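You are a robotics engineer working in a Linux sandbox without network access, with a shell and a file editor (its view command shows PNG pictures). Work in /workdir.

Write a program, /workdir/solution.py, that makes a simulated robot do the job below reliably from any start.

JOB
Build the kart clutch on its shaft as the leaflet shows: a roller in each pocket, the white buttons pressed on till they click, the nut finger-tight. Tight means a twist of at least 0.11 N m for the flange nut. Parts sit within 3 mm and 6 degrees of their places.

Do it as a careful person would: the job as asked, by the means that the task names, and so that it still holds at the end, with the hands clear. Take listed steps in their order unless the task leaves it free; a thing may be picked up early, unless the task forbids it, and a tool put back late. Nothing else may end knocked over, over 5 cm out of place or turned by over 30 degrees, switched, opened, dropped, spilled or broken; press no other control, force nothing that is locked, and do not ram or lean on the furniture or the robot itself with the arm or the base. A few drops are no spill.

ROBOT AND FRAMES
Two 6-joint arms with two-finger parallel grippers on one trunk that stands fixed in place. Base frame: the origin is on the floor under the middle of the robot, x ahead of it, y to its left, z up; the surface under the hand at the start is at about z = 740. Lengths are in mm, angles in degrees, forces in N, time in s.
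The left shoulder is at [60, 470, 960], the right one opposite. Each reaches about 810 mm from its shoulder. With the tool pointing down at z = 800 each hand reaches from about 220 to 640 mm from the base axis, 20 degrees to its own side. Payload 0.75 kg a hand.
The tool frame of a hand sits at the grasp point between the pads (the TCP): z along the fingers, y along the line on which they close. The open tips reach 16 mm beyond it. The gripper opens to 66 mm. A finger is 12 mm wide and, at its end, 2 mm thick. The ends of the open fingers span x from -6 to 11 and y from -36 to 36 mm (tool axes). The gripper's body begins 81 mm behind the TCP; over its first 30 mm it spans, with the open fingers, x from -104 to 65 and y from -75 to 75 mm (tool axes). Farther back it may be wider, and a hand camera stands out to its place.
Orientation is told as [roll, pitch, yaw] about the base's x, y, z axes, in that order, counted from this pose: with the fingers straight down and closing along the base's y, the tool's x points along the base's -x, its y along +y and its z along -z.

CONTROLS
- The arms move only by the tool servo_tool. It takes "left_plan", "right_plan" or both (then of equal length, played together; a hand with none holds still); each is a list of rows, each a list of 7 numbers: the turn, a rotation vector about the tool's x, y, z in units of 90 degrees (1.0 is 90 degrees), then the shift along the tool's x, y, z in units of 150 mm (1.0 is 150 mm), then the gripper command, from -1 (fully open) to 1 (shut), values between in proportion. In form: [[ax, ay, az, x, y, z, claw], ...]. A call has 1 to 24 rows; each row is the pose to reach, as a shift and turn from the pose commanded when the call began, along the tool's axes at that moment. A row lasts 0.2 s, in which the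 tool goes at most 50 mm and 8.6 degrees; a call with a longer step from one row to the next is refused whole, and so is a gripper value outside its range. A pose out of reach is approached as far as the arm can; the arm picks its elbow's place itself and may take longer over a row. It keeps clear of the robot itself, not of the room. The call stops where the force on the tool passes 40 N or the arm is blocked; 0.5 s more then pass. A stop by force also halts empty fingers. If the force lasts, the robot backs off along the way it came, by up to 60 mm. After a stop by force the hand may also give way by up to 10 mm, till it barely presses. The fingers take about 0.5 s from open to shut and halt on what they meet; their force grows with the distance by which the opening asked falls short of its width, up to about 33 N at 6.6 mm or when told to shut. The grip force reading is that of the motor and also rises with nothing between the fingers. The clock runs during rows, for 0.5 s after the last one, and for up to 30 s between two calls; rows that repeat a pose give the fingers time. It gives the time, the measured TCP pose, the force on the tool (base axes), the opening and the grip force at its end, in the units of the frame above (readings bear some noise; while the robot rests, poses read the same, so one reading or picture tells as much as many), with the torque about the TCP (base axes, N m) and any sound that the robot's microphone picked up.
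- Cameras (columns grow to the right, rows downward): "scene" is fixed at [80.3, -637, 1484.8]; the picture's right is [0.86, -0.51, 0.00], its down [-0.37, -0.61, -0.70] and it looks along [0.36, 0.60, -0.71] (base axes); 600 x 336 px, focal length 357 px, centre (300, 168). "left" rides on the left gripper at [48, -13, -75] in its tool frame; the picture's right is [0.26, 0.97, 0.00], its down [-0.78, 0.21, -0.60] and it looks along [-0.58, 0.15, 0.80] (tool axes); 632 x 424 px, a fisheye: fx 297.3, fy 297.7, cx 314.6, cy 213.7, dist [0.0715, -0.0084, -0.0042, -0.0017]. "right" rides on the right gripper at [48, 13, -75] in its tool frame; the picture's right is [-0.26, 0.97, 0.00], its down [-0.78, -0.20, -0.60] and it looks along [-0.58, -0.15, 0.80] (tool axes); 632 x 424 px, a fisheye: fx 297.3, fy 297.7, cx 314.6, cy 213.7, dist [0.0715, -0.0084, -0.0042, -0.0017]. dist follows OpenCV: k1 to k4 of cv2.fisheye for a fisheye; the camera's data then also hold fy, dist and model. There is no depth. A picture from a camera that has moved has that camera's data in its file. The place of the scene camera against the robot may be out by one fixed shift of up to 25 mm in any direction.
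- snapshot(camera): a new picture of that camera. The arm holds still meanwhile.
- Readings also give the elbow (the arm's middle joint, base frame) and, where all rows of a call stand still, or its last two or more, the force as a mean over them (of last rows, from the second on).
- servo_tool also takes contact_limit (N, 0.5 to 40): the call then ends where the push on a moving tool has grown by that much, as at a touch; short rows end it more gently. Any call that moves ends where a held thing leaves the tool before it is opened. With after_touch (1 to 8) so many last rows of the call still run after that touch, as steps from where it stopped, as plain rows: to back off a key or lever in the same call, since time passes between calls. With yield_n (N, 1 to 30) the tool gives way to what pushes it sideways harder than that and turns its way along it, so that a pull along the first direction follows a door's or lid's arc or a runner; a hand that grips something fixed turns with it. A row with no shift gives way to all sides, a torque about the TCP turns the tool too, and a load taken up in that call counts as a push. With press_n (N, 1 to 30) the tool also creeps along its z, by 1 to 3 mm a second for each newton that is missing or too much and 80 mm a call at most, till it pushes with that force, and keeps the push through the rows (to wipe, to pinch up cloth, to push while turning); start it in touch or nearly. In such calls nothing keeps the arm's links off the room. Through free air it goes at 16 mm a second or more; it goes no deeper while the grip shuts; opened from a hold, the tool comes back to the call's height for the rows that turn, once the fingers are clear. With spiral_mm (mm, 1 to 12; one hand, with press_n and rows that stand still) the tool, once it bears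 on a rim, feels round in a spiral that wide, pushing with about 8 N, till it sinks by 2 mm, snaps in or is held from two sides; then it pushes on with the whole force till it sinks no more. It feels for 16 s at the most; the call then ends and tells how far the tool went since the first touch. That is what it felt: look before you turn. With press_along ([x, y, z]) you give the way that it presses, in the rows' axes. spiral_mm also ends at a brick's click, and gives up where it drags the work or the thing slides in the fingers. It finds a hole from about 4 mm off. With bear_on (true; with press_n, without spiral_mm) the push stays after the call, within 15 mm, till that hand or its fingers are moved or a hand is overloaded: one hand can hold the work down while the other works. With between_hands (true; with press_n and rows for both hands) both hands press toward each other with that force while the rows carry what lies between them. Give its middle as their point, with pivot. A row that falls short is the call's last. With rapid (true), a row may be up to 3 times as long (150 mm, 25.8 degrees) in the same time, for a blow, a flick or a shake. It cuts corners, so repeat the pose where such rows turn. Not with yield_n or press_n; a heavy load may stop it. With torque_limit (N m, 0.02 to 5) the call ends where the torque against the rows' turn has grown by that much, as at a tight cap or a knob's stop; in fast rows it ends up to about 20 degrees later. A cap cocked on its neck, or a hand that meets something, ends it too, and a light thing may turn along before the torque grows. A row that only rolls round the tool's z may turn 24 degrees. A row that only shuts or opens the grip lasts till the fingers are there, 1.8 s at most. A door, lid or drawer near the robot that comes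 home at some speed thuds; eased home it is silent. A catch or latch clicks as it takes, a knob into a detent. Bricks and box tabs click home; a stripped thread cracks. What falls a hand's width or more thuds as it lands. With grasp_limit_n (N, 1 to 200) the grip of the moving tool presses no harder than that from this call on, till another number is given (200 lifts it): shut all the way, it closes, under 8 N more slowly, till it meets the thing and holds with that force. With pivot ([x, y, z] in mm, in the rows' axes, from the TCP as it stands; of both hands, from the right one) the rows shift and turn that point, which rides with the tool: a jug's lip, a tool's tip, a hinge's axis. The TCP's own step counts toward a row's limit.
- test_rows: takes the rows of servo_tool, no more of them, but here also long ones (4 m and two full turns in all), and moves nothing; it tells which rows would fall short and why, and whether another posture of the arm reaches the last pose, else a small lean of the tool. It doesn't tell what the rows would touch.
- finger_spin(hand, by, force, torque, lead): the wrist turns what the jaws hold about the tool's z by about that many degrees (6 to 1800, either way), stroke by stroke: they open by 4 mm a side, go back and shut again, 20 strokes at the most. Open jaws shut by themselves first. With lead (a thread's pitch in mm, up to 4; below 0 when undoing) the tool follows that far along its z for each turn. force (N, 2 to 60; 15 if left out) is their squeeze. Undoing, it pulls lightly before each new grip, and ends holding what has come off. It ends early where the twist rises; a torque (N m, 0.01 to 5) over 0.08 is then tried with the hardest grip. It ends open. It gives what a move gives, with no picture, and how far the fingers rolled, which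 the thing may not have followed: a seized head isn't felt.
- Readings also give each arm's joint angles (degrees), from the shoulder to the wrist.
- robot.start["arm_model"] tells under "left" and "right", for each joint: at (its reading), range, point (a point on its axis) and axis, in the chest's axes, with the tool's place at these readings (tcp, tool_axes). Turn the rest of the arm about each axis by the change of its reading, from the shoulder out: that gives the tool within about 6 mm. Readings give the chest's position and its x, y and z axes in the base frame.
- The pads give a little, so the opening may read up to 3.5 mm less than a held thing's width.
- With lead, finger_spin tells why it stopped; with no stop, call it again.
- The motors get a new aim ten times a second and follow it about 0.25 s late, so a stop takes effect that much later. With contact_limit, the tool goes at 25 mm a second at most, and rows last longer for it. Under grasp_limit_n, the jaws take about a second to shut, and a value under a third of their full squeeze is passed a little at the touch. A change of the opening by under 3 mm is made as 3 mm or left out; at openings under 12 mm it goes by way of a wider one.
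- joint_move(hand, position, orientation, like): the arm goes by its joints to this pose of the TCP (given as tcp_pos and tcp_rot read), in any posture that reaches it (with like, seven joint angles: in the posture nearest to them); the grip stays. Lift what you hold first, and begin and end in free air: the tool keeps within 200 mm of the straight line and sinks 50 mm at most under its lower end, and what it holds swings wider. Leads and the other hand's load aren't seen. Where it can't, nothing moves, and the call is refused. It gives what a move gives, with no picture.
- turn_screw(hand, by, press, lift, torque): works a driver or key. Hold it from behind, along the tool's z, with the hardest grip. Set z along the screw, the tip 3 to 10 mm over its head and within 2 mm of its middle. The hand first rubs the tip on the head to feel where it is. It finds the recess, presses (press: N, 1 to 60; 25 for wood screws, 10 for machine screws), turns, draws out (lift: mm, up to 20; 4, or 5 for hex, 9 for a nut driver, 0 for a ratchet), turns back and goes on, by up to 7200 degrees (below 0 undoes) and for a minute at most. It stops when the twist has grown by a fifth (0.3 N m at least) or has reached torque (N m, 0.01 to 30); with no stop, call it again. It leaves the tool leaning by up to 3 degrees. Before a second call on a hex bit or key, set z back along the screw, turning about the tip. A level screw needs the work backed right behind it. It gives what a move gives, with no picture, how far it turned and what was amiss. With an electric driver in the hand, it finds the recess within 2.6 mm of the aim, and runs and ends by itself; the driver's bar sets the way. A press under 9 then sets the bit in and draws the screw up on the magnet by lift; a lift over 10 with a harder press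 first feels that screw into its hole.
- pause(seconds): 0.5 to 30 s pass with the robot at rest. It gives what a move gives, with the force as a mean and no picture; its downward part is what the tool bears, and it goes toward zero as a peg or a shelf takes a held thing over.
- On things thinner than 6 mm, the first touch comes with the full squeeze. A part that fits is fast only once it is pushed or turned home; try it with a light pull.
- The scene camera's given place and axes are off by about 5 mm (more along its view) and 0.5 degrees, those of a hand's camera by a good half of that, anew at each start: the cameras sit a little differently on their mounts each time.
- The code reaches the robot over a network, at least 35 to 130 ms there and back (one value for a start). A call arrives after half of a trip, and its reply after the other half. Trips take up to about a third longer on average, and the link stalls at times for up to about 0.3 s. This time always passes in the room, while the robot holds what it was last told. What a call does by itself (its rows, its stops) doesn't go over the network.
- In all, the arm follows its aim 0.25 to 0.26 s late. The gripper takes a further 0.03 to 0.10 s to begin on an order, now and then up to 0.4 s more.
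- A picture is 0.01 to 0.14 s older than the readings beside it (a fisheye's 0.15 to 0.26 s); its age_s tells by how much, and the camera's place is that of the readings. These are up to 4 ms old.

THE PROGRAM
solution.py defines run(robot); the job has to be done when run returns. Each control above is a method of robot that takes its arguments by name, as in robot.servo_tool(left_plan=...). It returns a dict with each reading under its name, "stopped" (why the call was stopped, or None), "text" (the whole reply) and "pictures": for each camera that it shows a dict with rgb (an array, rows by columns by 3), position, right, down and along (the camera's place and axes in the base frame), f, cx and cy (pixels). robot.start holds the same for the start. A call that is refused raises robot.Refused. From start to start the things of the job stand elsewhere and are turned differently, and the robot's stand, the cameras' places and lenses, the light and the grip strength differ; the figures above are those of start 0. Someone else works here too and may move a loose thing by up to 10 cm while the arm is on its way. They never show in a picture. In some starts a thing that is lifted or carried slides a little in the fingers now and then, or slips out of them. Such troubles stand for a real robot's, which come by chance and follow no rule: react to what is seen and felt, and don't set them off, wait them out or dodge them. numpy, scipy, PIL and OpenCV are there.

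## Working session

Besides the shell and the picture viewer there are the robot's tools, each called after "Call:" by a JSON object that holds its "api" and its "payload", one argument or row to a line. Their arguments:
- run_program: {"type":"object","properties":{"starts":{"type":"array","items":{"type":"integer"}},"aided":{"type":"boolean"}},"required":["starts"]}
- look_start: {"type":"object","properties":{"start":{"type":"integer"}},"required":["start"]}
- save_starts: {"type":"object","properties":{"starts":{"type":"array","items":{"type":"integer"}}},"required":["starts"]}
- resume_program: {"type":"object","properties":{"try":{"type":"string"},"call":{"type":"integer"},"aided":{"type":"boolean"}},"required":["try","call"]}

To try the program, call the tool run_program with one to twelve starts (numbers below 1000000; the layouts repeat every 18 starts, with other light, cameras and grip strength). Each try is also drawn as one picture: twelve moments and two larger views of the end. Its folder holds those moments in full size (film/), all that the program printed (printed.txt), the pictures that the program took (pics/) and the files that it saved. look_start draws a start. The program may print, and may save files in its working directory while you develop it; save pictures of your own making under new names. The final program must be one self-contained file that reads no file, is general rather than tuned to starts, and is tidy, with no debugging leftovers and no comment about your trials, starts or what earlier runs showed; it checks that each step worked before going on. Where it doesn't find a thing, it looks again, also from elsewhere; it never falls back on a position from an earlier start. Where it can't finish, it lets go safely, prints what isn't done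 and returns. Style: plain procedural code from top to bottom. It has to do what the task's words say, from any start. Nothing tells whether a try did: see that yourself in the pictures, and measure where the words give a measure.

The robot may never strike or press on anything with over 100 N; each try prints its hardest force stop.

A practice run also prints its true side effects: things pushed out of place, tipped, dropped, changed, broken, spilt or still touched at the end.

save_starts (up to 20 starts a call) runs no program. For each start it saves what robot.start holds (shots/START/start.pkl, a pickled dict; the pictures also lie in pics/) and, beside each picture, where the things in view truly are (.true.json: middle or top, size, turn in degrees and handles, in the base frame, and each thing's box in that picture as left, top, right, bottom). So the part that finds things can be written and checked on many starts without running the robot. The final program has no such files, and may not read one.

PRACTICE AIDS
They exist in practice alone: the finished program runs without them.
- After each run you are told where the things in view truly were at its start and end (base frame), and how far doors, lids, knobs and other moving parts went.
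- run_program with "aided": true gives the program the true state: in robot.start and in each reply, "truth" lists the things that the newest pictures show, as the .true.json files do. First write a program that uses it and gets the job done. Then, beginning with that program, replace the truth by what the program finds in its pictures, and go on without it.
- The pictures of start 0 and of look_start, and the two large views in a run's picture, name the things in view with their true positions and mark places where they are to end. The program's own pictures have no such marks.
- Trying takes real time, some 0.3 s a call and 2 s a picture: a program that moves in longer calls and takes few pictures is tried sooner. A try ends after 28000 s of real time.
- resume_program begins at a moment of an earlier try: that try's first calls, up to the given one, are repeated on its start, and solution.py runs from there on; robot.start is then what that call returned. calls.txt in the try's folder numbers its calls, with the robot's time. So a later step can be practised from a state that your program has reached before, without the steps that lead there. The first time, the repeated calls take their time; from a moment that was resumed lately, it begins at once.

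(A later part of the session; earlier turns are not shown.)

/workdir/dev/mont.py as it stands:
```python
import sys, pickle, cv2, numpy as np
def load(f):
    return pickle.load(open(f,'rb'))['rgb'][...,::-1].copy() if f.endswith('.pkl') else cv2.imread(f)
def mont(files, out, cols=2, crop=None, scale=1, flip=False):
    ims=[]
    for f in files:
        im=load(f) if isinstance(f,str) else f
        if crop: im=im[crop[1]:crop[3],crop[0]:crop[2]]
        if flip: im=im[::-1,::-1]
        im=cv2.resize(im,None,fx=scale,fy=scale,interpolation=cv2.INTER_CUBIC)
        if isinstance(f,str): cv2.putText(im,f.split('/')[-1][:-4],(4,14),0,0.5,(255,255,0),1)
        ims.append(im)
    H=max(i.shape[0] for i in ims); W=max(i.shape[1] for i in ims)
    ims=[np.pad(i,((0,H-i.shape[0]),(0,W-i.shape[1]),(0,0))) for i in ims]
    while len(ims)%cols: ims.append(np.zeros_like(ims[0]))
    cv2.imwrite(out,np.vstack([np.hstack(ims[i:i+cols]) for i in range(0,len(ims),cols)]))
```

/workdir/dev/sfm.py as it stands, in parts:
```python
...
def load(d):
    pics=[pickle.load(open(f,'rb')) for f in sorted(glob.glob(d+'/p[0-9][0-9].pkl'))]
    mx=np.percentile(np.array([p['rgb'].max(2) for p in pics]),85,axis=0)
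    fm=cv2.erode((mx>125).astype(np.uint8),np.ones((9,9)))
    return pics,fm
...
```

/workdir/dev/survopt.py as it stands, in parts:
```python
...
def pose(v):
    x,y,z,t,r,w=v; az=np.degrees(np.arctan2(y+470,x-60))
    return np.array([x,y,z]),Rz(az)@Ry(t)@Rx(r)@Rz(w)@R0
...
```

```bash
mkdir -p /workdir/src; cd /workdir; cat > src/10_geometry.py <<'EOF'
import cv2
import numpy as np
from scipy.spatial.transform import Rotation

# ---------------------------------------------------------------- geometry

HANDS = ('left', 'right')
OTHER = {'left': 'right', 'right': 'left'}
UP = np.array([0.0, 0.0, 1.0])
TOOL_DOWN = np.diag([-1.0, 1.0, -1.0])
TABLE = 740.0


def rot(vector):
    """Rotation matrix of a rotation vector in degrees."""
    return cv2.Rodrigues(np.radians(np.asarray(vector, float)))[0]


def rotvec(matrix):
    return Rotation.from_matrix(matrix).as_rotvec(degrees=True)


def rot_x(angle):
    return rot([angle, 0, 0])


def rot_y(angle):
    return rot([0, angle, 0])


def rot_z(angle):
    return rot([0, 0, angle])


def wrap(angle, period=360.0):
    return (angle + period / 2) % period - period / 2


def unit(vector):
    return vector / np.maximum(np.linalg.norm(vector, axis=-1, keepdims=True), 1e-9)


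def heading(angle):
    """Level unit vector at an azimuth in degrees."""
    return np.array([np.cos(np.radians(angle)), np.sin(np.radians(angle)), 0.0])


def azimuth(vector):
    return np.degrees(np.arctan2(vector[1], vector[0]))


def gap(a, b):
    """Level distance between two points."""
    return np.hypot(a[0] - b[0], a[1] - b[1])


def at_height(point, z):
    return np.array([point[0], point[1], z], float)


def tool_turn(facing, lean):
    """Tool axes with the camera looking toward `facing` and the fingers leaning that way."""
    return rot_z(facing) @ rot_y(-lean) @ TOOL_DOWN


# ---------------------------------------------------------------- kinematics
# Joint vectors: base turn, shoulder, elbow, forearm roll, wrist pitch, tool roll.

SHOULDER = {'left': np.array([60.0, 470.0, 959.6]), 'right': np.array([60.0, -470.0, 959.6])}
UPPER_ARM = np.array([60.0, 0.0, 300.0])
FOREARM, HAND_LENGTH = 300.0, 199.4
MIRROR = np.array([-1, 1, 1, -1, 1, -1])


def chain(hand, q):
    """Tool position and axes, and each joint's axis and pivot."""
    base = rot_z(q[0])
    upper = base @ rot_y(q[1])
    fore = upper @ rot_y(q[2])
    rolled = fore @ rot_z(q[3])
    pitched = rolled @ rot_y(q[4])
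    tool = pitched @ rot_z(q[5])
    shoulder = SHOULDER[hand]
    elbow = shoulder + upper @ UPPER_ARM
    wrist = elbow + FOREARM * fore[:, 2]
    axes = np.array([base[:, 2], upper[:, 1], fore[:, 1], rolled[:, 2], pitched[:, 1], tool[:, 2]])
    pivots = np.array([shoulder, shoulder, elbow, wrist, wrist, wrist])
    return wrist + HAND_LENGTH * tool[:, 2], tool, axes, pivots


def forward(hand, q):
    return chain(hand, q)[:2]


def jacobian(hand, q):
    """Tool shift (mm) and turn (degrees) for each degree of each joint."""
    tip, _, axes, pivots = chain(hand, q)
    return np.vstack([np.radians(np.cross(axes, tip - pivots).T), axes.T])


def inverse(hand, position, turn):
    """Elbow-up joint angles for a tool pose, or None beyond the arm's length."""
    wrist = position - HAND_LENGTH * turn[:, 2] - SHOULDER[hand]
    reach, upper = np.linalg.norm(wrist), np.linalg.norm(UPPER_ARM)
    if not 60 < reach < upper + FOREARM - 0.01:
        return None
    crank = np.degrees(np.arctan2(UPPER_ARM[0], UPPER_ARM[2]))
    lift = np.arccos((upper ** 2 + reach ** 2 - FOREARM ** 2) / (2 * upper * reach))
    bend = np.arccos((reach ** 2 - upper ** 2 - FOREARM ** 2) / (2 * upper * FOREARM))
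    q0 = azimuth(wrist)
    q1 = np.degrees(np.arctan2(np.hypot(wrist[0], wrist[1]), wrist[2]) - lift) - crank
    q2 = np.degrees(bend) + crank
    rest = (rot_z(q0) @ rot_y(q1 + q2)).T @ turn
    pitch = np.degrees(np.arccos(np.clip(rest[2, 2], -1, 1)))
    return np.array([q0, q1, q2, azimuth(rest[:, 2]), pitch, azimuth([-rest[2, 0], rest[2, 1]])])


def weight_torque(hand, q):
    """Rough torque of the arm's own weight about each joint, in N m."""
    _, tool, axes, pivots = chain(hand, q)
    shoulder, elbow, wrist = pivots[1:4]
    places = np.array([(shoulder + elbow) / 2, (elbow + wrist) / 2, wrist, wrist + 90 * tool[:, 2]])
    masses = np.array([1.2, 1.0, 0.6, 0.7])
    carried = np.arange(6)[:, None] <= np.array([1, 2, 4, 5])
    levers = ((places - pivots[:, None]) * (masses * carried)[..., None]).sum(1)
    return (np.cross(levers, -0.0098 * UP) * axes).sum(1)


def read_joints(hand, reply):
    """Joint angles of a reply, sharpened with the finer tool and elbow readings."""
    listed = np.delete(reply[hand + '_joint angles'], 2) * (MIRROR if hand == 'left' else 1)
    turn = Rotation.from_euler('xyz', reply[hand + '_tcp_rot'], degrees=True).as_matrix() @ TOOL_DOWN
    tip, tool, axes, pivots = chain(hand, listed)
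    elbow = np.zeros((3, 6))
    elbow[:, :2] = np.radians(np.cross(axes[:2], pivots[2] - pivots[:2]).T)
    weights = np.repeat([10, 20, 2, 25], [3, 3, 3, 6])
    rows = np.vstack([jacobian(hand, listed), elbow, np.eye(6)])
    errors = np.r_[reply[hand + '_tcp_pos'] - tip, rotvec(turn @ tool.T),
                   reply[hand + '_elbow'] - pivots[2], np.zeros(6)]
    return listed + np.linalg.lstsq(rows * weights[:, None], errors * weights, rcond=None)[0]


EOF
cat > dev/e6.py <<'EOF'
import pickle
LOG=[]; ARM={h:dict(grip=-1.0) for h in HANDS}
def note(r):
    for h in HANDS: ARM[h]['q']=read_joints(h,r); ARM[h]['width']=r[h+'_width']
    return r
def send(robot,h,qs,tag='',**kw):
    p0,Ra=forward(h,ARM[h]['cmd']); rows=[]
    for q in qs:
        p,R=forward(h,q); rows.append(list(rotvec(Ra.T@R)/90)+list(Ra.T@(p-p0)/150)+[ARM[h]['grip']])
    qb=ARM[h]['q']
    r=note(robot.servo_tool(**{h+'_plan':rows},**kw)); ARM[h]['cmd']=qs[-1]
    LOG.append((tag,h,np.array(qs),qb,ARM[h]['q'],{k:v for k,v in r.items() if k not in('pictures','truth')}))
    if r['stopped'] or 'reach' in r['text']: print(tag,r['text'])
    return r
def jm(robot,h,q):
    p,R=forward(h,q); r=note(robot.joint_move(hand=h,position=list(p),orientation=list(Rotation.from_matrix(R@TOOL_DOWN.T).as_euler('xyz',degrees=True)))); ARM[h]['cmd']=np.array(q,float)
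def glide(robot,h,q,tag='glide'):
    q0=ARM[h]['cmd']; q=np.array(q,float); ps=[forward(h,q0+(q-q0)*t) for t in np.linspace(0,1,21)]
    L=max(max(np.linalg.norm(a[0]-b[0])/48,np.linalg.norm(rotvec(a[1].T@b[1]))/8.2) for a,b in zip(ps,ps[1:]))*20
    n=int(np.ceil(L*1.0))+4
    if n>24: glide(robot,h,(q0+q)/2,tag); return glide(robot,h,q,tag)
    v=np.minimum(1,np.minimum(np.arange(1,n+1)/2,((np.arange(n)[::-1]+1)/4)**2)); t=np.cumsum(v)/v.sum()
    return send(robot,h,[q0+(q-q0)*a for a in t],tag)
def snap(robot,h,name):
    r=note(robot.pause(seconds=0.5))
    pic=dict(robot.snapshot(camera=h)['pictures'][h]); pic.update(q=ARM[h]['q'],h=h,width=ARM[h]['width'],tcp=r[h+'_tcp_pos'],rot=r[h+'_tcp_rot'])
    pickle.dump(pic,open(name+'.pkl','wb'))
SURVEY=np.array([[27,41,46,21,86,-109],[2,23,72,-21,84,-89],[8,28,70,-17,118,-12],[0,32,60,14,118,21],[18,32,62,18,117,2],[35,38,47,17,77,90],[45,32,66,-10,62,40],[11,-7,112,17,89,7]],float)
def mir(h,q): return np.array(q,float)*(MIRROR if h=='left' else 1)
def survey(robot):
    note(robot.start)
    for h in HANDS: jm(robot,h,mir(h,SURVEY[-1]))
    for h in HANDS:
        for k,q in enumerate(SURVEY):
            glide(robot,h,mir(h,q)); snap(robot,h,'s_%s%d'%(h,k))
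EOF
cat > dev/e7.py <<'EOF'
def run(robot):
    survey(robot)
    def look(h,name,p,facing,lean,up=True):
        if up:
            a,R=forward(h,ARM[h]['cmd'])
            if a[2]<900: glide(robot,h,inverse(h,at_height(a,910),R))
        q=inverse(h,np.array(p,float)+[0,0,14],tool_turn(facing,lean))
        if up: glide(robot,h,inverse(h,at_height(p,910),tool_turn(facing,lean)))
        glide(robot,h,q); 
        if name: snap(robot,h,name)
    h='left'
    for k,(f,l) in enumerate([(0,0),(0,-30),(90,-15),(-90,-15),(0,35),(60,40),(-60,35)]): look(h,'slide%d'%k,[469,318,800 if l<30 else 785],f,l,k==0)
    for k,(f,l) in enumerate([(-30,10),(-30,45)]): look(h,'spacer%d'%k,[565,206,775],f,l,k==0)
    for k,(f,l) in enumerate([(-30,0),(-30,45)]): look(h,'idler%d'%k,[452,67,780],f,l,k==0)
    for k,(f,l) in enumerate([(-70,0),(-70,45)]): look(h,'fixed%d'%k,[253,-58,830] if k==0 else [245,-20,790],f,l,k==0)
    for h in HANDS:
        look(h,'',[330,330 if h=='left' else -500,880],0,-10)
        for w in (66,48,32,14,0):
            ARM[h]['grip']=1-w/33; send(robot,h,[ARM[h]['cmd']]*4); snap(robot,h,'f_%s%d'%(h,w))
        ARM[h]['grip']=-1.0
    h='right'
    for k,(f,l) in enumerate([(-26,0),(64,0),(-26,45),(140,45),(64,45)]): look(h,'btn%d'%k,[316,-399,770],f,l,k==0)
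    for k,(f,l) in enumerate([(0,-20),(0,45)]): look(h,'wash%d'%k,[446,-411,772],f,l,k==0)
    for k,(f,l) in enumerate([(-7,-20),(83,45)]): look(h,'roll%d'%k,[422,-283,790],f,l,k==0)
    for k,(f,l) in enumerate([(45,-20),(80,40)]): look(h,'ramp%d'%k,[237,-206,785],f,l,k==0)
    for k,(f,l) in enumerate([(36,25),(36,45)]): look(h,'nut%d'%k,[585,-85,780],f,l,k==0)
    for k,(p,f,l) in enumerate([([450,-58,885],45,-5),([450,-58,875],45,50),([420,-90,850],45,55),([415,-95,800],45,45)]): look(h,'shaft%d'%k,p,f,l,k==0)
    pickle.dump(LOG,open('log.pkl','wb'))
EOF
cat src/10_geometry.py dev/e6.py dev/e7.py > solution.py
cat > /tmp/t.py <<'EOF'
exec(open('/workdir/solution.py').read())
for q in SURVEY:
    p,R=forward('right',q); print(p.round(), R[:,2].round(2), np.abs(inverse('right',p,R)-q).max().round(6))
print(inverse('right',np.array([450,-58,899.]),tool_turn(45,-5)),inverse('right',np.array([585,-85,910.]),tool_turn(36,25)),inverse('left',np.array([469,318,910.]),tool_turn(0,-30)), inverse('right',np.array([316,-399,784.]),tool_turn(140,45)))
EOF
python3 /tmp/t.py
```

```text
[ 531. -150.  978.] [-0.06  0.37 -0.93] 0.0
[ 538. -524. 1000.] [ 0.04 -0.36 -0.93] 0.0
[ 438. -469. 1001.] [-0.54 -0.34 -0.77] 0.0
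[ 470. -427. 1004.] [-0.5   0.21 -0.84] 0.0
[ 430. -292.  999.] [-0.57  0.1  -0.81] 0.0
[ 512.  -84. 1004.] [ 0.09  0.41 -0.91] 0.0
[489. -85. 956.] [ 0.35  0.13 -0.93] 0.0
[ 311. -362. 1002.] [-0.28  0.24 -0.93] 0.0
[ 46.52461174  57.98159694  26.3067945    0.13521849 100.70981834
   1.54394123] [36.29157953 49.57843224 43.80905804 -0.14006897 61.6128655   0.33085383] [-16.63619099  39.99308425  63.14496796  -8.54897265 105.64555024
 -16.82966416] [  -3.08699016   32.02892742  116.95847041   26.57881243   71.65505772
 -160.97295476]
```

Call:
{"api": "run_program", "payload": {
  "starts": [0]
}}

```text
start 0: the program ran to its end; ended at 293 s after 199 calls; force stops 2, the hardest at 52 N; side effects: none; picture: runs/010_start0/film.png
truly, at the start (base frame, mm): shaft spacer middle [565.0, 206.0, 745.0], turned 155.0 degrees; fixed sheave middle [253.0, -58.0, 769.0], turned -47.0 degrees; idler bushing middle [452.0, 67.0, 747.0], turned -117.0 degrees; sliding sheave middle [469.0, 318.0, 756.0], turned -55.0 degrees; roller weight middle [433.0, -200.0, 757.0], turned -7.0 degrees; roller weight middle [427.0, -241.0, 757.0], turned -7.0 degrees; roller weight middle [422.0, -283.0, 757.0], turned -7.0 degrees; roller weight middle [482.0, -206.0, 757.0], turned -7.0 degrees; roller weight middle [477.0, -248.0, 757.0], turned -7.0 degrees; roller weight middle [472.0, -289.0, 757.0], turned -7.0 degrees; ramp plate middle [237.0, -206.0, 748.0], turned 169.0 degrees; thick washer middle [446.0, -411.0, 742.0], turned 103.0 degrees; slide button middle [593.0, -258.0, 746.0], turned 70.0 degrees; slide button middle [585.0, -22.0, 746.0], turned 57.0 degrees; slide button middle [316.0, -399.0, 746.0], turned -26.0 degrees; flange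 nut middle [590.0, -80.0, 747.0], turned -24.0 degrees
truly, at the end (base frame, mm): shaft spacer middle [565.0, 206.0, 745.0], turned 155.0 degrees; fixed sheave middle [253.0, -58.0, 769.0], turned -47.0 degrees; idler bushing middle [518.0, 99.0, 747.0], turned -107.0 degrees; sliding sheave middle [441.0, 297.0, 756.0], turned 174.0 degrees; roller weight middle [431.0, -205.0, 757.0], turned -3.0 degrees; roller weight middle [429.0, -247.0, 757.0], turned -3.0 degrees; roller weight middle [428.0, -270.0, 757.0], turned 177.0 degrees; roller weight middle [481.0, -209.0, 757.0], turned -3.0 degrees; roller weight middle [479.0, -250.0, 757.0], turned -3.0 degrees; roller weight middle [477.0, -293.0, 757.0], turned -3.0 degrees; ramp plate middle [237.0, -206.0, 748.0], turned 169.0 degrees; thick washer middle [517.0, -383.0, 742.0], turned 104.0 degrees; slide button middle [593.0, -258.0, 746.0], turned 70.0 degrees; slide button middle [585.0, -22.0, 746.0], turned 57.0 degrees; slide button middle [324.0, -386.0, 746.0], turned 62.0 degrees; flange nut middle [590.0, -80.0, 747.0], turned -24.0 degrees
: [388.6, -147.3, 758.7]
right_tcp_rot: [6.1, 19.6, 43.6]
right_contact_force: [-3.6, -1.8, 4.8]
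right_ft_torque: [-0.34, -0.41, -0.03]
right_width: 65.3
right_grip_force: 0.2
right_joint angles: [42.1, 51.2, 0.0, 70.1, 5.7, 78.5, -2.7]
right_elbow: [261.1, -288.0, 1102.0]
right joints allow a turn about the tool's z of: [170.0, -170.0]
chest position: [0.0, 0.2, 960.2]
chest axes: [[1.0, 0.0, 0.0001], [0.0, 1.0, 0.0], [-0.0001, 0.0, 1.0]]
stops so far: 2, the hardest at 52 N
stopped in row 5 (right hand): the force on the tool passed its limit at 52 N (the readings are from after the stop); the commanded pose is now the measured one
glide t: 279.7
left_tcp_pos: [338.4, 89.1, 1064.8]
left_tcp_rot: [45.2, 6.6, -41.8]
left_contact_force: [-0.1, 0.5, 0.5]
left_ft_torque: [-0.01, 0.01, -0.04]
left_width: 0.0
left_grip_force: 25.2
left_joint angles: [68.5, 40.3, 0.0, 39.2, -44.1, 120.8, 7.5]
left_elbow: [148.0, 247.0, 1150.0]
right_tcp_pos: [414.6, -71.9, 868.4]
right_tcp_rot: [9.1, 18.9, 47.0]
right_contact_force: [-7.8, -8.2, 4.5]
right_ft_torque: [0.01, -0.09, 0.07]
right_width: 65.7
right_grip_force: 0.0
right_joint angles: [45.1, 66.8, 0.0, 17.2, 9.3, 115.0, 2.1]
right_elbow: [271.0, -258.0, 1024.0]
right hand out of reach, approached as far as the arm can: row 5 (row 5: joint 2 at its end (1 is at the shoulder); short by 15.0 mm and 5.0 degrees)
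right joints allow a turn about the tool's z of: [170.0, -170.0]
chest position: [0.1, 0.2, 960.2]
chest axes: [[1.0, 0.0, 0.0], [0.0, 1.0, 0.0], [0.0, 0.0, 1.0]]
stops so far: 2, the hardest at 52 N
glide t: 289.3
left_tcp_pos: [338.5, 89.1, 1064.8]
left_tcp_rot: [45.2, 6.5, -41.8]
left_contact_force: [1.0, 0.1, 1.6]
left_ft_torque: [0.03, 0.01, 0.04]
left_width: 0.0
left_grip_force: 25.4
left_joint angles: [68.5, 40.3, 0.0, 39.2, -44.1, 120.8, 7.5]
left_elbow: [148.0, 247.0, 1150.0]
right_tcp_pos: [384.4, -117.0, 811.1]
right_tcp_rot: [6.0, -36.1, 37.2]
right_contact_force: [2.1, 2.6, -3.2]
right_ft_torque: [-0.06, 0.02, -0.05]
right_width: 65.7
right_grip_force: 0.0
right_joint angles: [47.5, 24.2, 0.0, 118.2, -4.0, 1.2, 12.2]
right_elbow: [179.8, -339.0, 1209.0]
right hand out of reach, approached as far as the arm can: row 6 (row 6: the arm can't take that pose from this posture; short by 8.0 mm and 3.0 degrees)
right joints allow a turn about the tool's z of: [280.0, -230.0]
chest position: [0.1, 0.2, 960.2]
chest axes: [[1.0, 0.0, 0.0], [0.0, 1.0, 0.0], [0.0, 0.0, 1.0]]
stops so far: 2, the hardest at 52 N
```

```bash
cd /workdir; ls runs | tail -1
```

```text
010_start0
```

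```bash
cd /workdir; grep -E "stopped in|out of reach|^glide t" runs/010_start0/printed.txt | cut -c1-170; python3 -c "
import sys; sys.path.insert(0,'dev')
from mont import *
import glob
d='runs/010_start0/'
fs=[f for f in sorted(glob.glob(d+'*.pkl')) if '/s_' not in f and 'log' not in f]
mont(fs,'/tmp/a.png',cols=6,scale=0.36)
"
```

```text
glide t: 150.9
left hand out of reach, approached as far as the arm can: row 3 (row 3: the arm would meet the robot's body; short by 9.0 mm and 3.0 degrees)
glide t: 158.7
left hand out of reach, approached as far as the arm can: row 6 (row 6: joint 5 at its end (1 is at the shoulder); short by 32.0 mm and 7.0 degrees)
glide t: 265.5
right hand out of reach, approached as far as the arm can: row 2 (row 2: the arm would meet the robot's body; short by 5.0 mm and 2.0 degrees)
glide t: 270.5
right hand out of reach, approached as far as the arm can: row 7 (row 7: joint 2 at its end (1 is at the shoulder); short by 30.0 mm and 4.0 degrees)
stopped in row 7 (right hand): the force on the tool passed its limit at 42 N (the readings are from after the stop); the commanded pose is now the measured one
glide t: 272.0
stopped in row 5 (right hand): the force on the tool passed its limit at 52 N (the readings are from after the stop); the commanded pose is now the measured one
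glide t: 279.7
right hand out of reach, approached as far as the arm can: row 5 (row 5: joint 2 at its end (1 is at the shoulder); short by 15.0 mm and 5.0 degrees)
glide t: 289.3
right hand out of reach, approached as far as the arm can: row 6 (row 6: the arm can't take that pose from this posture; short by 8.0 mm and 3.0 degrees)
```

View /tmp/a.png

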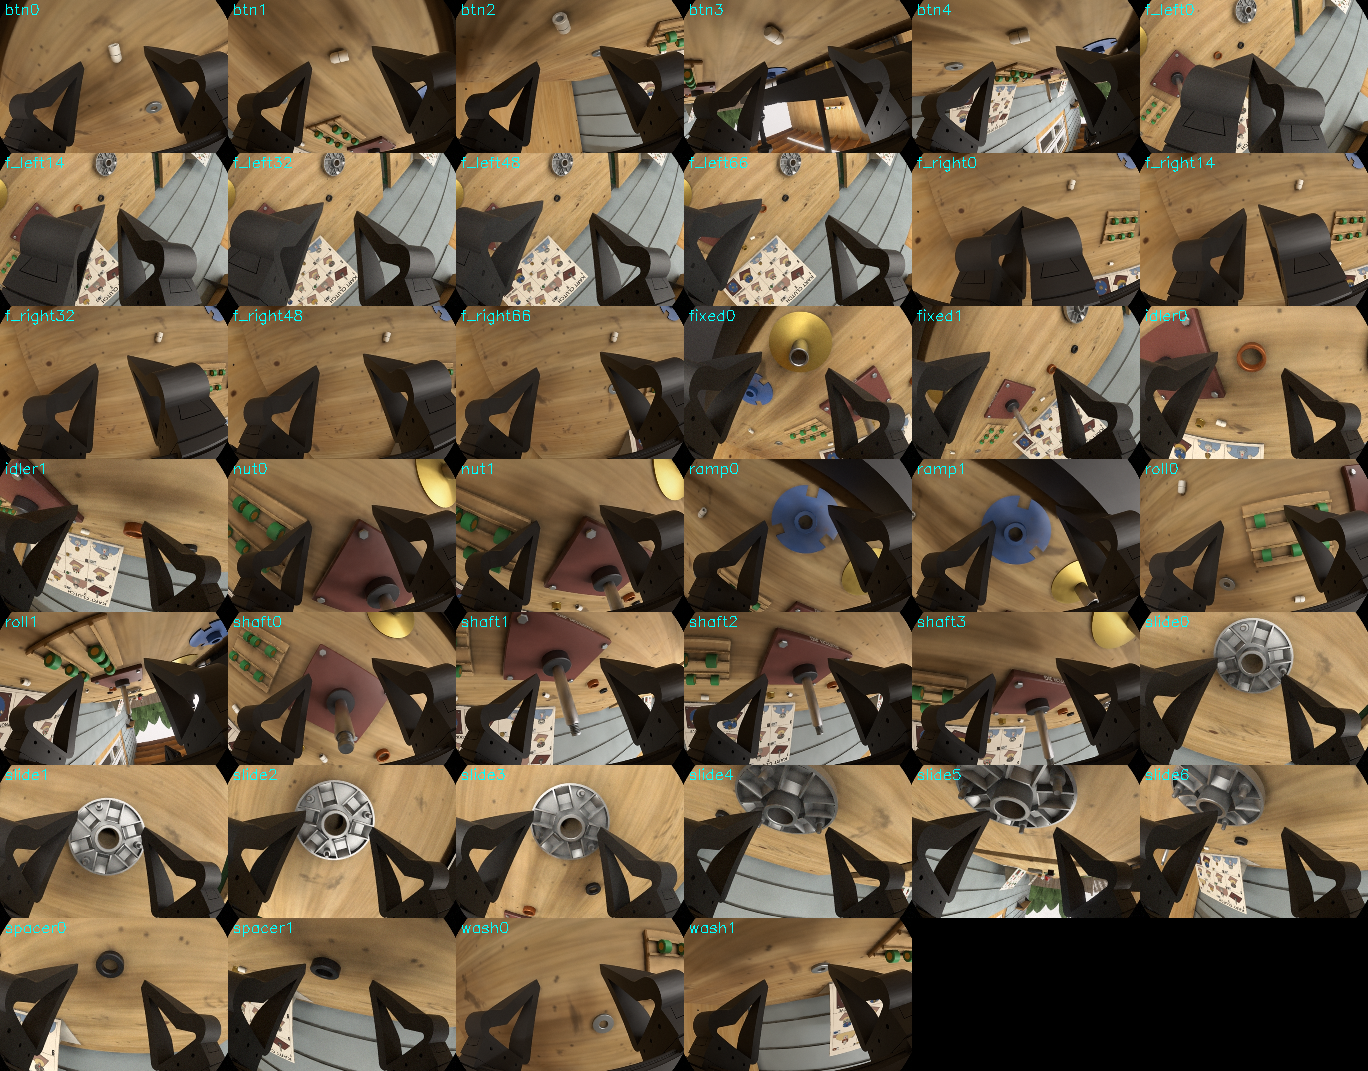

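```bash
cd /workdir
cat > src/20_camera.py <<'EOF'
# ---------------------------------------------------------------- true poses
# The readings come from the motors. The true pose is the read one corrected by
# joint offsets, sag under the arm's weight, and a shifted base and camera mount.

TERMS = {'offset': [1.0, 1.5, 1.5, 2.0, 2.0, 3.0], 'sag': [0.0, 0.05, 0.1, 0.2, 0.2, 0.0],
         'base_shift': [1.5] * 3, 'base_turn': [0.15] * 3, 'mount_shift': [3.0] * 3, 'mount_turn': [0.3] * 3}
ARM = {hand: {term: np.zeros(len(spread)) for term, spread in TERMS.items()} for hand in HANDS}


def true_tool(hand, q):
    """True tool position and axes at these joint readings."""
    arm = ARM[hand]
    tip, tool = forward(hand, q + arm['offset'] + arm['sag'] * weight_torque(hand, q))
    base = rot(arm['base_turn'])
    return SHOULDER[hand] + arm['base_shift'] + base @ (tip - SHOULDER[hand]), base @ tool


def joints_for(hand, position, turn):
    """Joint readings at which the tool truly has this pose, or None."""
    arm = ARM[hand]
    back = rot(arm['base_turn']).T
    q = inverse(hand, SHOULDER[hand] + back @ (position - SHOULDER[hand] - arm['base_shift']), back @ turn)
    if q is None:
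        return None
    return q - arm['offset'] - arm['sag'] * weight_torque(hand, q)


def mount(hand):
    """The camera's place and axes in the tool frame."""
    arm = ARM[hand]
    place, axes = arm['lens']['mount']
    return place + arm['mount_shift'], rot(arm['mount_turn']) @ axes


def locate(view):
    """Give a picture its true tool and camera pose."""
    tip, tool = true_tool(view['hand'], view['q'])
    place, axes = mount(view['hand'])
    view.update(tip=tip, tool=tool, eye=tip + tool @ place, axes=tool @ axes)
    return view


# ---------------------------------------------------------------- pictures

def learn_lens(hand, reply):
    picture = reply['pictures'][hand]
    tool = Rotation.from_euler('xyz', reply[hand + '_tcp_rot'], degrees=True).as_matrix() @ TOOL_DOWN
    axes = np.array([picture['right'], picture['down'], picture['along']]).T
    ARM[hand]['lens'] = {
        'focal': np.array([picture['f'], picture.get('fy', picture['f'])]),
        'centre': np.array([picture['cx'], picture['cy']]),
        'dist': np.array(picture['dist']) if 'dist' in picture else None,
        'mount': (tool.T @ (np.array(picture['position']) - reply[hand + '_tcp_pos']),
                  Rotation.from_matrix(tool.T @ axes).as_matrix())}


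def to_pixels(hand, local):
    """Pixels of points given in the camera's axes."""
    lens = ARM[hand]['lens']
    side = np.maximum(np.hypot(local[..., 0], local[..., 1]), 1e-9)
    angle = np.arctan2(side, local[..., 2])
    if lens['dist'] is None:
        radius = np.tan(np.minimum(angle, 1.5))
    else:
        angle = np.minimum(angle, 1.4)
        radius = angle * np.polyval(np.r_[lens['dist'][::-1], 1], angle ** 2)
    return lens['centre'] + lens['focal'] * local[..., :2] * (radius / side)[..., None]


def project(view, points):
    return to_pixels(view['hand'], (points - view['eye']) @ view['axes'])


def sample(image, pixels, interpolation=cv2.INTER_LINEAR):
    """Values of an image at an array of pixel positions; zero outside."""
    grid = np.ascontiguousarray(pixels.reshape(-1, pixels.shape[-2], 2), np.float32)
    values = cv2.remap(image, grid, None, interpolation)
    return values.reshape(pixels.shape[:-1] + image.shape[2:])


def blur(image, sigma):
    return cv2.GaussianBlur(image, (0, 0), sigma)


def disc(radius):
    return cv2.getStructuringElement(cv2.MORPH_ELLIPSE, (2 * int(radius) + 1,) * 2)


def level_grid(low, high, z, step=1.0):
    """Points of a level rectangle; rows run along x, columns along y."""
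    x, y = np.meshgrid(np.arange(low[0], high[0], step), np.arange(low[1], high[1], step), indexing='ij')
    return np.dstack([x, y, np.full_like(x, z)])


def top_view(view, grid, flattest=0.5):
    """The picture resampled on a level grid, and where that is of use."""
    pixels = project(view, grid)
    steepness = (view['eye'][2] - grid[..., 2]) / np.linalg.norm(grid - view['eye'], axis=-1)
    seen = (sample(view['clear'], pixels, cv2.INTER_NEAREST) > 0) & (steepness > flattest)
    return sample(view['rgb'], pixels).astype(np.float32), seen


EOF
cat > src/30_calibration.py <<'EOF'
# ---------------------------------------------------------------- self-calibration

BENCH_LOW, BENCH_HIGH = (150, -720), (790, 720)


def grain_marks(view):
    """Knots and specks of the bench top: places, rays in the camera's axes, descriptors."""
    low = np.maximum(view['eye'][:2] - 480, BENCH_LOW)
    grid = level_grid(low, np.minimum(view['eye'][:2] + 480, BENCH_HIGH), TABLE)
    top, seen = top_view(view, grid)
    logs = np.log(blur(top, 1.2) + 8)
    tint = logs - np.median(logs[seen], axis=0)
    light = tint.mean(2)
    wood = seen & (np.linalg.norm(tint - light[..., None], axis=2) < 0.17) & (light > -0.6)
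    wood = cv2.morphologyEx(wood.astype(np.uint8), cv2.MORPH_CLOSE, disc(4)) & seen
    grey, weight = np.log(top.mean(2) + 8), wood.astype(np.float32)
    detail = (grey - blur(grey * weight, 12) / (blur(weight, 12) + 1e-4)) * weight
    detail = np.clip(128 + 300 * blur(detail, 0.9), 0, 255).astype(np.uint8)
    sift = cv2.SIFT_create(nfeatures=1500, contrastThreshold=0.012, edgeThreshold=6)
    spots = {k.pt: cv2.KeyPoint(*k.pt, k.size, 0, k.response, k.octave)
             for k in sift.detect(detail, cv2.erode(wood, disc(6))) if k.size < 14}
    if len(spots) < 12:
        return None
    spots, descriptors = sift.compute(detail, list(spots.values()))
    places = np.array([grid[0, 0] + [k.pt[1] - 0.25, k.pt[0] - 0.25, 0] for k in spots])
    return places, unit((places - view['eye']) @ view['axes']), descriptors


def match_marks(a, b, radius, tolerance):
    """Rays of the marks that two pictures have in common."""
    apart = np.hypot(*(a[0][:, None, k] - b[0][None, :, k] for k in range(2)))
    unlike = (a[2] ** 2).sum(1)[:, None] + (b[2] ** 2).sum(1) - 2 * a[2] @ b[2].T + 1e8 * (apart > radius)
    nearest = unlike.argmin(1)
    best = np.partition(unlike, 1, axis=1)
    first = np.flatnonzero((best[:, 0] < 300 ** 2) & (best[:, 0] < 0.72 * best[:, 1])
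                           & (unlike.argmin(0)[nearest] == np.arange(len(nearest))))
    if len(first) < 12:
        return None
    warp, agreed = cv2.findHomography(a[0][first, :2], b[0][nearest[first], :2], cv2.RANSAC, tolerance)
    if warp is None or agreed.sum() < 12:
        return None
    first = first[agreed.ravel() > 0]
    return a[1][first], b[1][nearest[first]]


def adjust_terms(views, pairs):
    """Fit the correction terms so that matched rays meet on the bench; gives the misfit in mm."""
    slots = [(hand, term, k, spread) for hand in HANDS for term, spreads in TERMS.items()
             for k, spread in enumerate(spreads) if spread]
    spreads = np.array([slot[3] for slot in slots])
    owners = [np.concatenate([[pair[k]] * len(pair[2]) for pair in pairs]) for k in (0, 1)]
    rays = [np.concatenate([pair[k] for pair in pairs]) for k in (2, 3)]

    def misfit(values):
        for (hand, term, k, _), value in zip(slots, values):
            ARM[hand][term][k] = value
        eyes = np.array([locate(view)['eye'] for view in views])
        axes = np.array([view['axes'] for view in views])
        hits, ranges = [], 0
        for owner, ray in zip(owners, rays):
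            way = np.einsum('nij,nj->ni', axes[owner], ray)
            length = (TABLE - eyes[owner, 2]) / way[:, 2]
            hits.append(eyes[owner, :2] + way[:, :2] * length[:, None])
            ranges = ranges + length
        return ((hits[0] - hits[1]) * (700 / ranges)[:, None]).ravel()

    values = np.array([ARM[hand][term][k] for hand, term, k, _ in slots])
    for softness in (8, 3, 1.5, 0.7, 0.7):
        errors = misfit(values)
        slopes = np.array([misfit(values + 0.01 * step) - errors for step in np.eye(len(slots))]).T / 0.01
        weighted = slopes.T * (0.5 / (1 + (errors / softness) ** 2))
        values -= np.linalg.solve(weighted @ slopes + np.diag(spreads ** -2.0),
                                  weighted @ errors + values / spreads ** 2)
    return np.median(np.abs(misfit(values)))


def calibrate(views):
    """Find the arms' correction terms from the survey; tells whether that worked."""
    for radius, tolerance in ((90, 3.0), (7, 1.3)):
        marks = [grain_marks(locate(view)) for view in views]
        pairs = []
        for i, a in enumerate(marks):
            for j, b in enumerate(marks[:i]):
                common = match_marks(a, b, radius, tolerance) if a and b else None
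                if common:
                    pairs.append((i, j) + common)
        if len(pairs) < len(views):
            return False
        misfit = adjust_terms(views, pairs)
    tied = [views[k]['hand'] for k in {k for pair in pairs for k in pair[:2]}]
    print('calibration: %d marks, misfit %.2f mm' % (sum(len(pair[2]) for pair in pairs), misfit))
    return misfit < 0.7 and all(tied.count(hand) >= 6 for hand in HANDS)


EOF
cat > dev/lib.py <<'EOF'
import glob, pickle, sys, time
for f in sorted(glob.glob('/workdir/src/[1-8]*.py')): exec(compile(open(f).read(),f,'exec'))
np.set_printoptions(precision=2,suppress=True,linewidth=170)
def oldview(f):
    p=pickle.load(open(f,'rb')); h=p['h']
    if 'lens' not in ARM[h]: learn_lens(h,{'pictures':{h:p},h+'_tcp_rot':p['rot'],h+'_tcp_pos':p['tcp']})
    v=dict(hand=h,q=p['q'],rgb=p['rgb'],width=p['width'],name=f.split('/')[-1][:-4])
    v['clear']=cv2.erode((blur(p['rgb'].max(2),2)>8).astype(np.uint8),disc(4))
    return locate(v)
def showcal():
    for h in HANDS: print(h,{k:np.round(ARM[h][k],2).tolist() for k in TERMS})
def save(name,im): cv2.imwrite(name,np.clip(im,0,255).astype(np.uint8)[...,::-1] if im.ndim==3 else np.clip(im,0,255).astype(np.uint8))
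def tile(ims,cols):
    H=max(i.shape[0] for i in ims); W=max(i.shape[1] for i in ims)
    ims=[np.pad(i,((0,H-i.shape[0]),(0,W-i.shape[1]),(0,0))) for i in ims]
    while len(ims)%cols: ims.append(np.zeros_like(ims[0]))
    return np.vstack([np.hstack(ims[i:i+cols]) for i in range(0,len(ims),cols)])
def rays_of(view,uv):
    L=ARM[view['hand']]['lens']; xy=(np.asarray(uv,float).reshape(-1,2)-L['centre'])/L['focal']; rd=np.linalg.norm(xy,axis=1)
    th=np.linspace(0,1.4,2000); t=np.interp(rd,th*np.polyval(np.r_[L['dist'][::-1],1],th**2),th)
    return np.c_[xy*(np.sin(t)/np.maximum(rd,1e-9))[:,None],np.cos(t)]@view['axes'].T
EOF
cat > /tmp/t.py <<'EOF'
exec(open('/workdir/dev/lib.py').read())
V=[oldview(f) for f in sorted(glob.glob('runs/010_start0/s_*.pkl'))]
mx={h:cv2.erode((np.percentile([v['rgb'].max(2) for v in V if v['hand']==h],85,axis=0)>105).astype(np.uint8),disc(4)) for h in HANDS}
for v in V: v['clear']=mx[v['hand']]
t=time.time(); print(calibrate(V),time.time()-t); showcal()
pickle.dump(ARM,open('dev/cal0.pkl','wb'))
g=level_grid(BENCH_LOW,BENCH_HIGH,TABLE+5); acc=0;ws=0
for v in V:
    top,seen=top_view(v,g); w=seen*((v['eye'][2]-745)/np.linalg.norm(g-v['eye'],axis=2))**12
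    acc=acc+top*w[...,None]; ws=ws+w
save('/tmp/a.png',(acc/(ws[...,None]+1e-9))[::-1,::-1])
EOF
python3 /tmp/t.py
```

```text
calibration: 3835 marks, misfit 0.32 mm
True 11.862369298934937
left {'offset': [0.58, 0.33, 0.55, -4.1, -2.09, -3.09], 'sag': [0.0, 0.01, -0.03, -0.01, -0.01, 0.0], 'base_shift': [-0.03, 1.72, 1.21], 'base_turn': [-0.15, -0.58, 0.01], 'mount_shift': [0.07, 2.91, -2.31], 'mount_turn': [-0.02, -0.07, -0.06]}
right {'offset': [-0.76, -0.47, 0.95, 0.21, 1.12, -1.05], 'sag': [0.0, 0.02, -0.03, 0.03, 0.02, 0.0], 'base_shift': [0.03, -1.72, 1.01], 'base_turn': [-0.15, -0.13, -0.02], 'mount_shift': [2.16, 1.5, -6.41], 'mount_turn': [0.03, -0.4, -0.02]}
```

View /tmp/a.png

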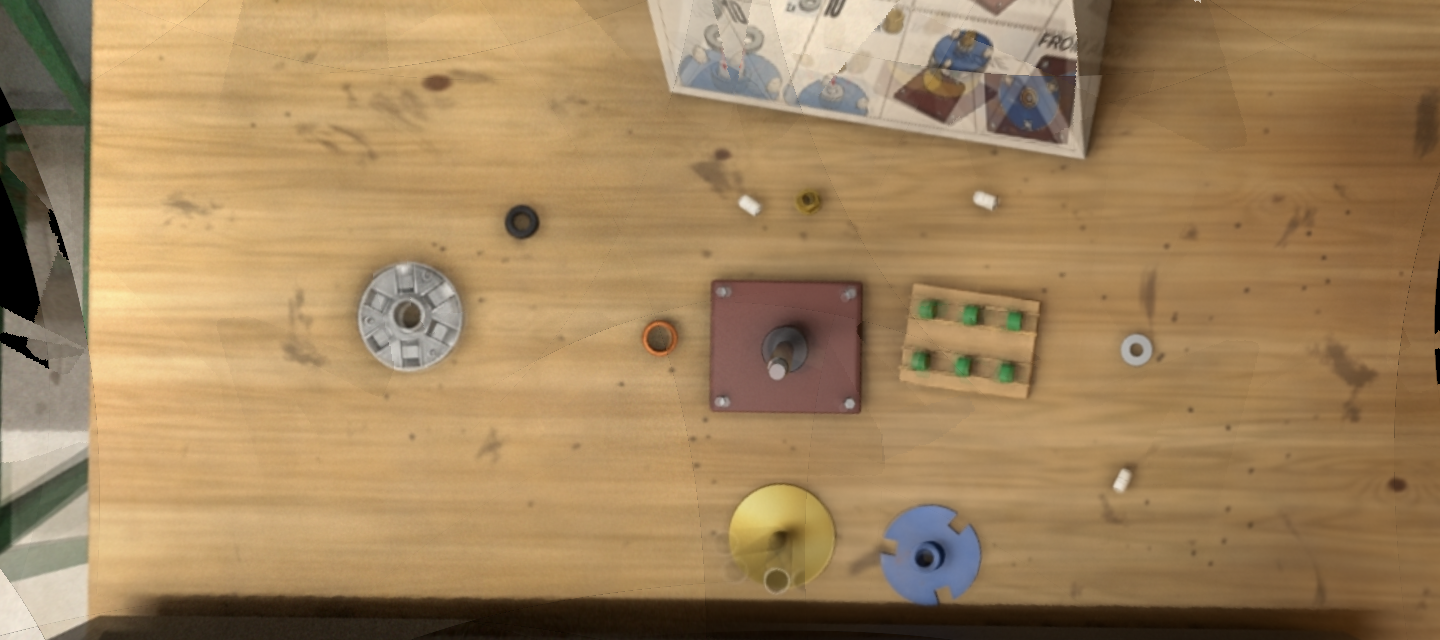

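```bash
cd /workdir; cat > /tmp/t.py <<'EOF'
exec(open('/workdir/dev/lib.py').read())
ims=[]
for w in (66,32):
    v=oldview(f'runs/010_start0/f_right{w}.pkl'); print(v['width'])
    im=255*(v['rgb'][100:]/255.)**0.55
    im=cv2.resize(im,None,fx=2,fy=2,interpolation=cv2.INTER_CUBIC)
    for x in range(0,632,50): cv2.line(im,(2*x,0),(2*x,8),(0,0,255),1); cv2.putText(im,str(x),(2*x+2,20),0,0.4,(0,0,255),1)
    for y in range(100,424,50): cv2.line(im,(0,2*(y-100)),(8,2*(y-100)),(0,0,255),1); cv2.putText(im,str(y),(10,2*(y-100)+4),0,0.4,(0,0,255),1)
    ims.append(im)
save('/tmp/a.png',tile(ims,1))
for w in (48,14,0): print(oldview(f'runs/010_start0/f_right{w}.pkl')['width'])
EOF
python3 /tmp/t.py
```

```text
66.0
32.0
47.9
13.9
0.0
```

View /tmp/a.png

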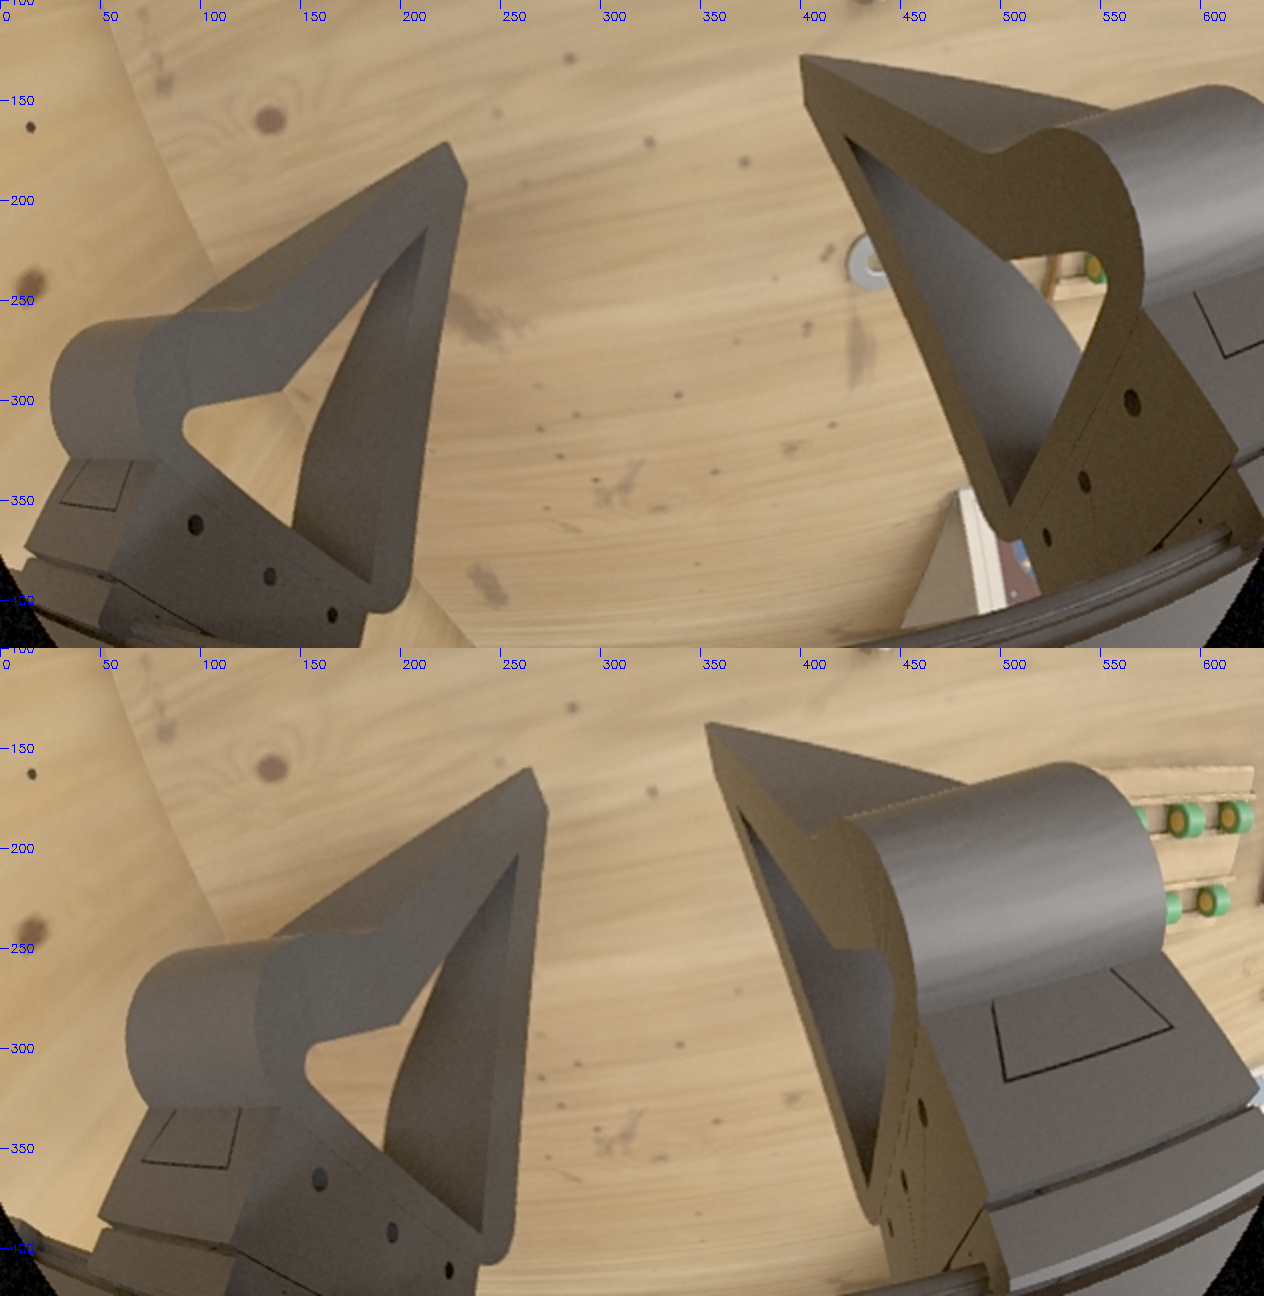

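```bash
cd /workdir; cat > /tmp/t.py <<'EOF'
exec(open('/workdir/dev/lib.py').read())
from scipy.optimize import least_squares
ARM.update(pickle.load(open('dev/cal0.pkl','rb')))
obs={-33:[(223.3,170.3),(233.5,192),(213.5,213.5),(141,295.5),(186,391.5),(97.5,362),(135,388.5),(166,407.5)],
33:[(400,127.5),(402,152),(422.5,167),(502,230),(505,352.5),(566,301),(542,341),(523.5,368.5)],
-16:[(265,159.5),(274,181),(259,202.5),(200,287.5),(241,392.5),(160,365.5),(196,392),(224.5,411)],
16:[(352.5,138),(357,162),(369,178.5),(417,250.5),(433.5,369.5),(461.5,332),(452.5,366),(445,389)]}
pl,ax=ARM['right']['lens']['mount']; sh=ARM['right']['mount_shift']
def res(x):
    o=[]
    for y,uv in obs.items():
        P=np.c_[x[:8],np.full(8,y+np.sign(y)*x[20]),x[8:16]]
        o.append(to_pixels('right',(P-pl-[sh[0],x[16],sh[2]])@(rot(x[17:20])@ax))-(np.array(uv)-0.25))
    return np.r_[np.ravel(o),x[18]*10]
x0=np.r_[3,-3,0,10,-20,10,0,-10, 16,16,5,-20,-40,-50,-50,-50,0,0,0,0,0]
r=least_squares(res,x0); print(r.x[:8],r.x[8:16],r.x[16:],np.std(r.fun))
# outline on the plane of the inner faces
v=dict(hand='right',axes=rot(r.x[17:20])@ax); eye=pl+[sh[0],r.x[16],sh[2]]
def bp(uv,y):
    d=rays_of(v,np.array(uv)/2+[0,100]-0.25); return eye+d*((y-eye[1])/d[:,1])[:,None]
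print(bp([(250,310),(200,311),(165,320),(140,350),(136,400),(160,462),(112,570),(412,570),(405,598),(385,612),(367,613),(360,645)],-33).round(1)[:,[0,2]].tolist())
# outer points by two widths
def tri(a,b,s):
    da=rays_of(v,np.array([a])/2+[0,100]-.25)[0]; db=rays_of(v,(np.array([b])-[0,648])/2+[0,100]-.25)[0]
    t=np.linalg.lstsq(np.c_[da,-db],np.array([0,s*17,0]),rcond=None)[0]; P=eye+t[0]*da; return P-[0,s*33,0]
print(tri((71,460),(150,1107),-1),tri((25,547),(99,1216),-1),tri((105,322),(200,948),-1),tri((50,395),(125,1040),-1), tri((1210,85),(1060,761),1))
EOF
python3 /tmp/t.py
```

```text
[ -0.6  -12.91  -5.17   9.36 -16.17  13.15   1.64  -9.91] [ 37.5   38.51   9.82 -42.43 -55.28 -62.42 -62.31 -62.17] [-2.12 -1.48  0.   -1.6   6.15] 2.6349974109535124
[[22.3, -43.5], [26.8, -48.3], [29.2, -51.9], [29.5, -55.7], [27.5, -59.1], [22.8, -61.6], [22.7, -71.2], [-16.7, -52.5], [-16.4, -56.6], [-12.7, -59.8], [-9.3, -61.2], [-9.2, -65.0]]
[ 15.01 -31.48 -55.85] [ 14.83 -32.05 -68.11] [ 25.45 -20.83 -44.66] [ 21.35 -32.73 -51.04] [ 27.56  23.18 -46.64]
```

```bash
cd /workdir; cat >> /tmp/t.py <<'EOF'
print()
pl2,ax2=mount('right'); v=dict(hand='right',axes=ax2); print(pl2)
for s in (-1,1):
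    for a,b in zip(obs[33*s],obs[16*s]):
        da=rays_of(v,np.array([a])-.25)[0]; db=rays_of(v,np.array([b])-.25)[0]
        t,rs=np.linalg.lstsq(np.c_[da,-db],np.array([0,s*17,0]),rcond=None)[:2]; print(s,pl2+t[0]*da,np.sqrt(rs))
EOF
python3 /tmp/t.py | tail -17
```

```text
[ 49.91  14.35 -81.11]
-1 [  8.12 -32.49  15.78] [0.19]
-1 [ -1.32 -31.97  14.52] [0.35]
-1 [  1.71 -34.15  -2.55] [0.09]
-1 [  9.85 -38.16 -43.42] [0.09]
-1 [-18.25 -39.84 -55.19] [0.08]
-1 [ 11.93 -39.74 -62.14] [0.07]
-1 [ -0.58 -40.29 -62.03] [0.09]
-1 [-12.28 -40.11 -62.09] [0.01]
1 [ 8.17 33.82 15.5 ] [0.08]
1 [-1.89 33.62 16.38] [0.12]
1 [ 1.66 35.77 -2.59] [0.05]
1 [  9.78  39.92 -43.3 ] [0.17]
1 [-17.13  40.74 -55.67] [0.24]
1 [ 11.35  41.82 -61.93] [0.02]
1 [ -0.93  41.76 -61.88] [0.12]
1 [-12.44  41.4  -62.08] [0.19]
```

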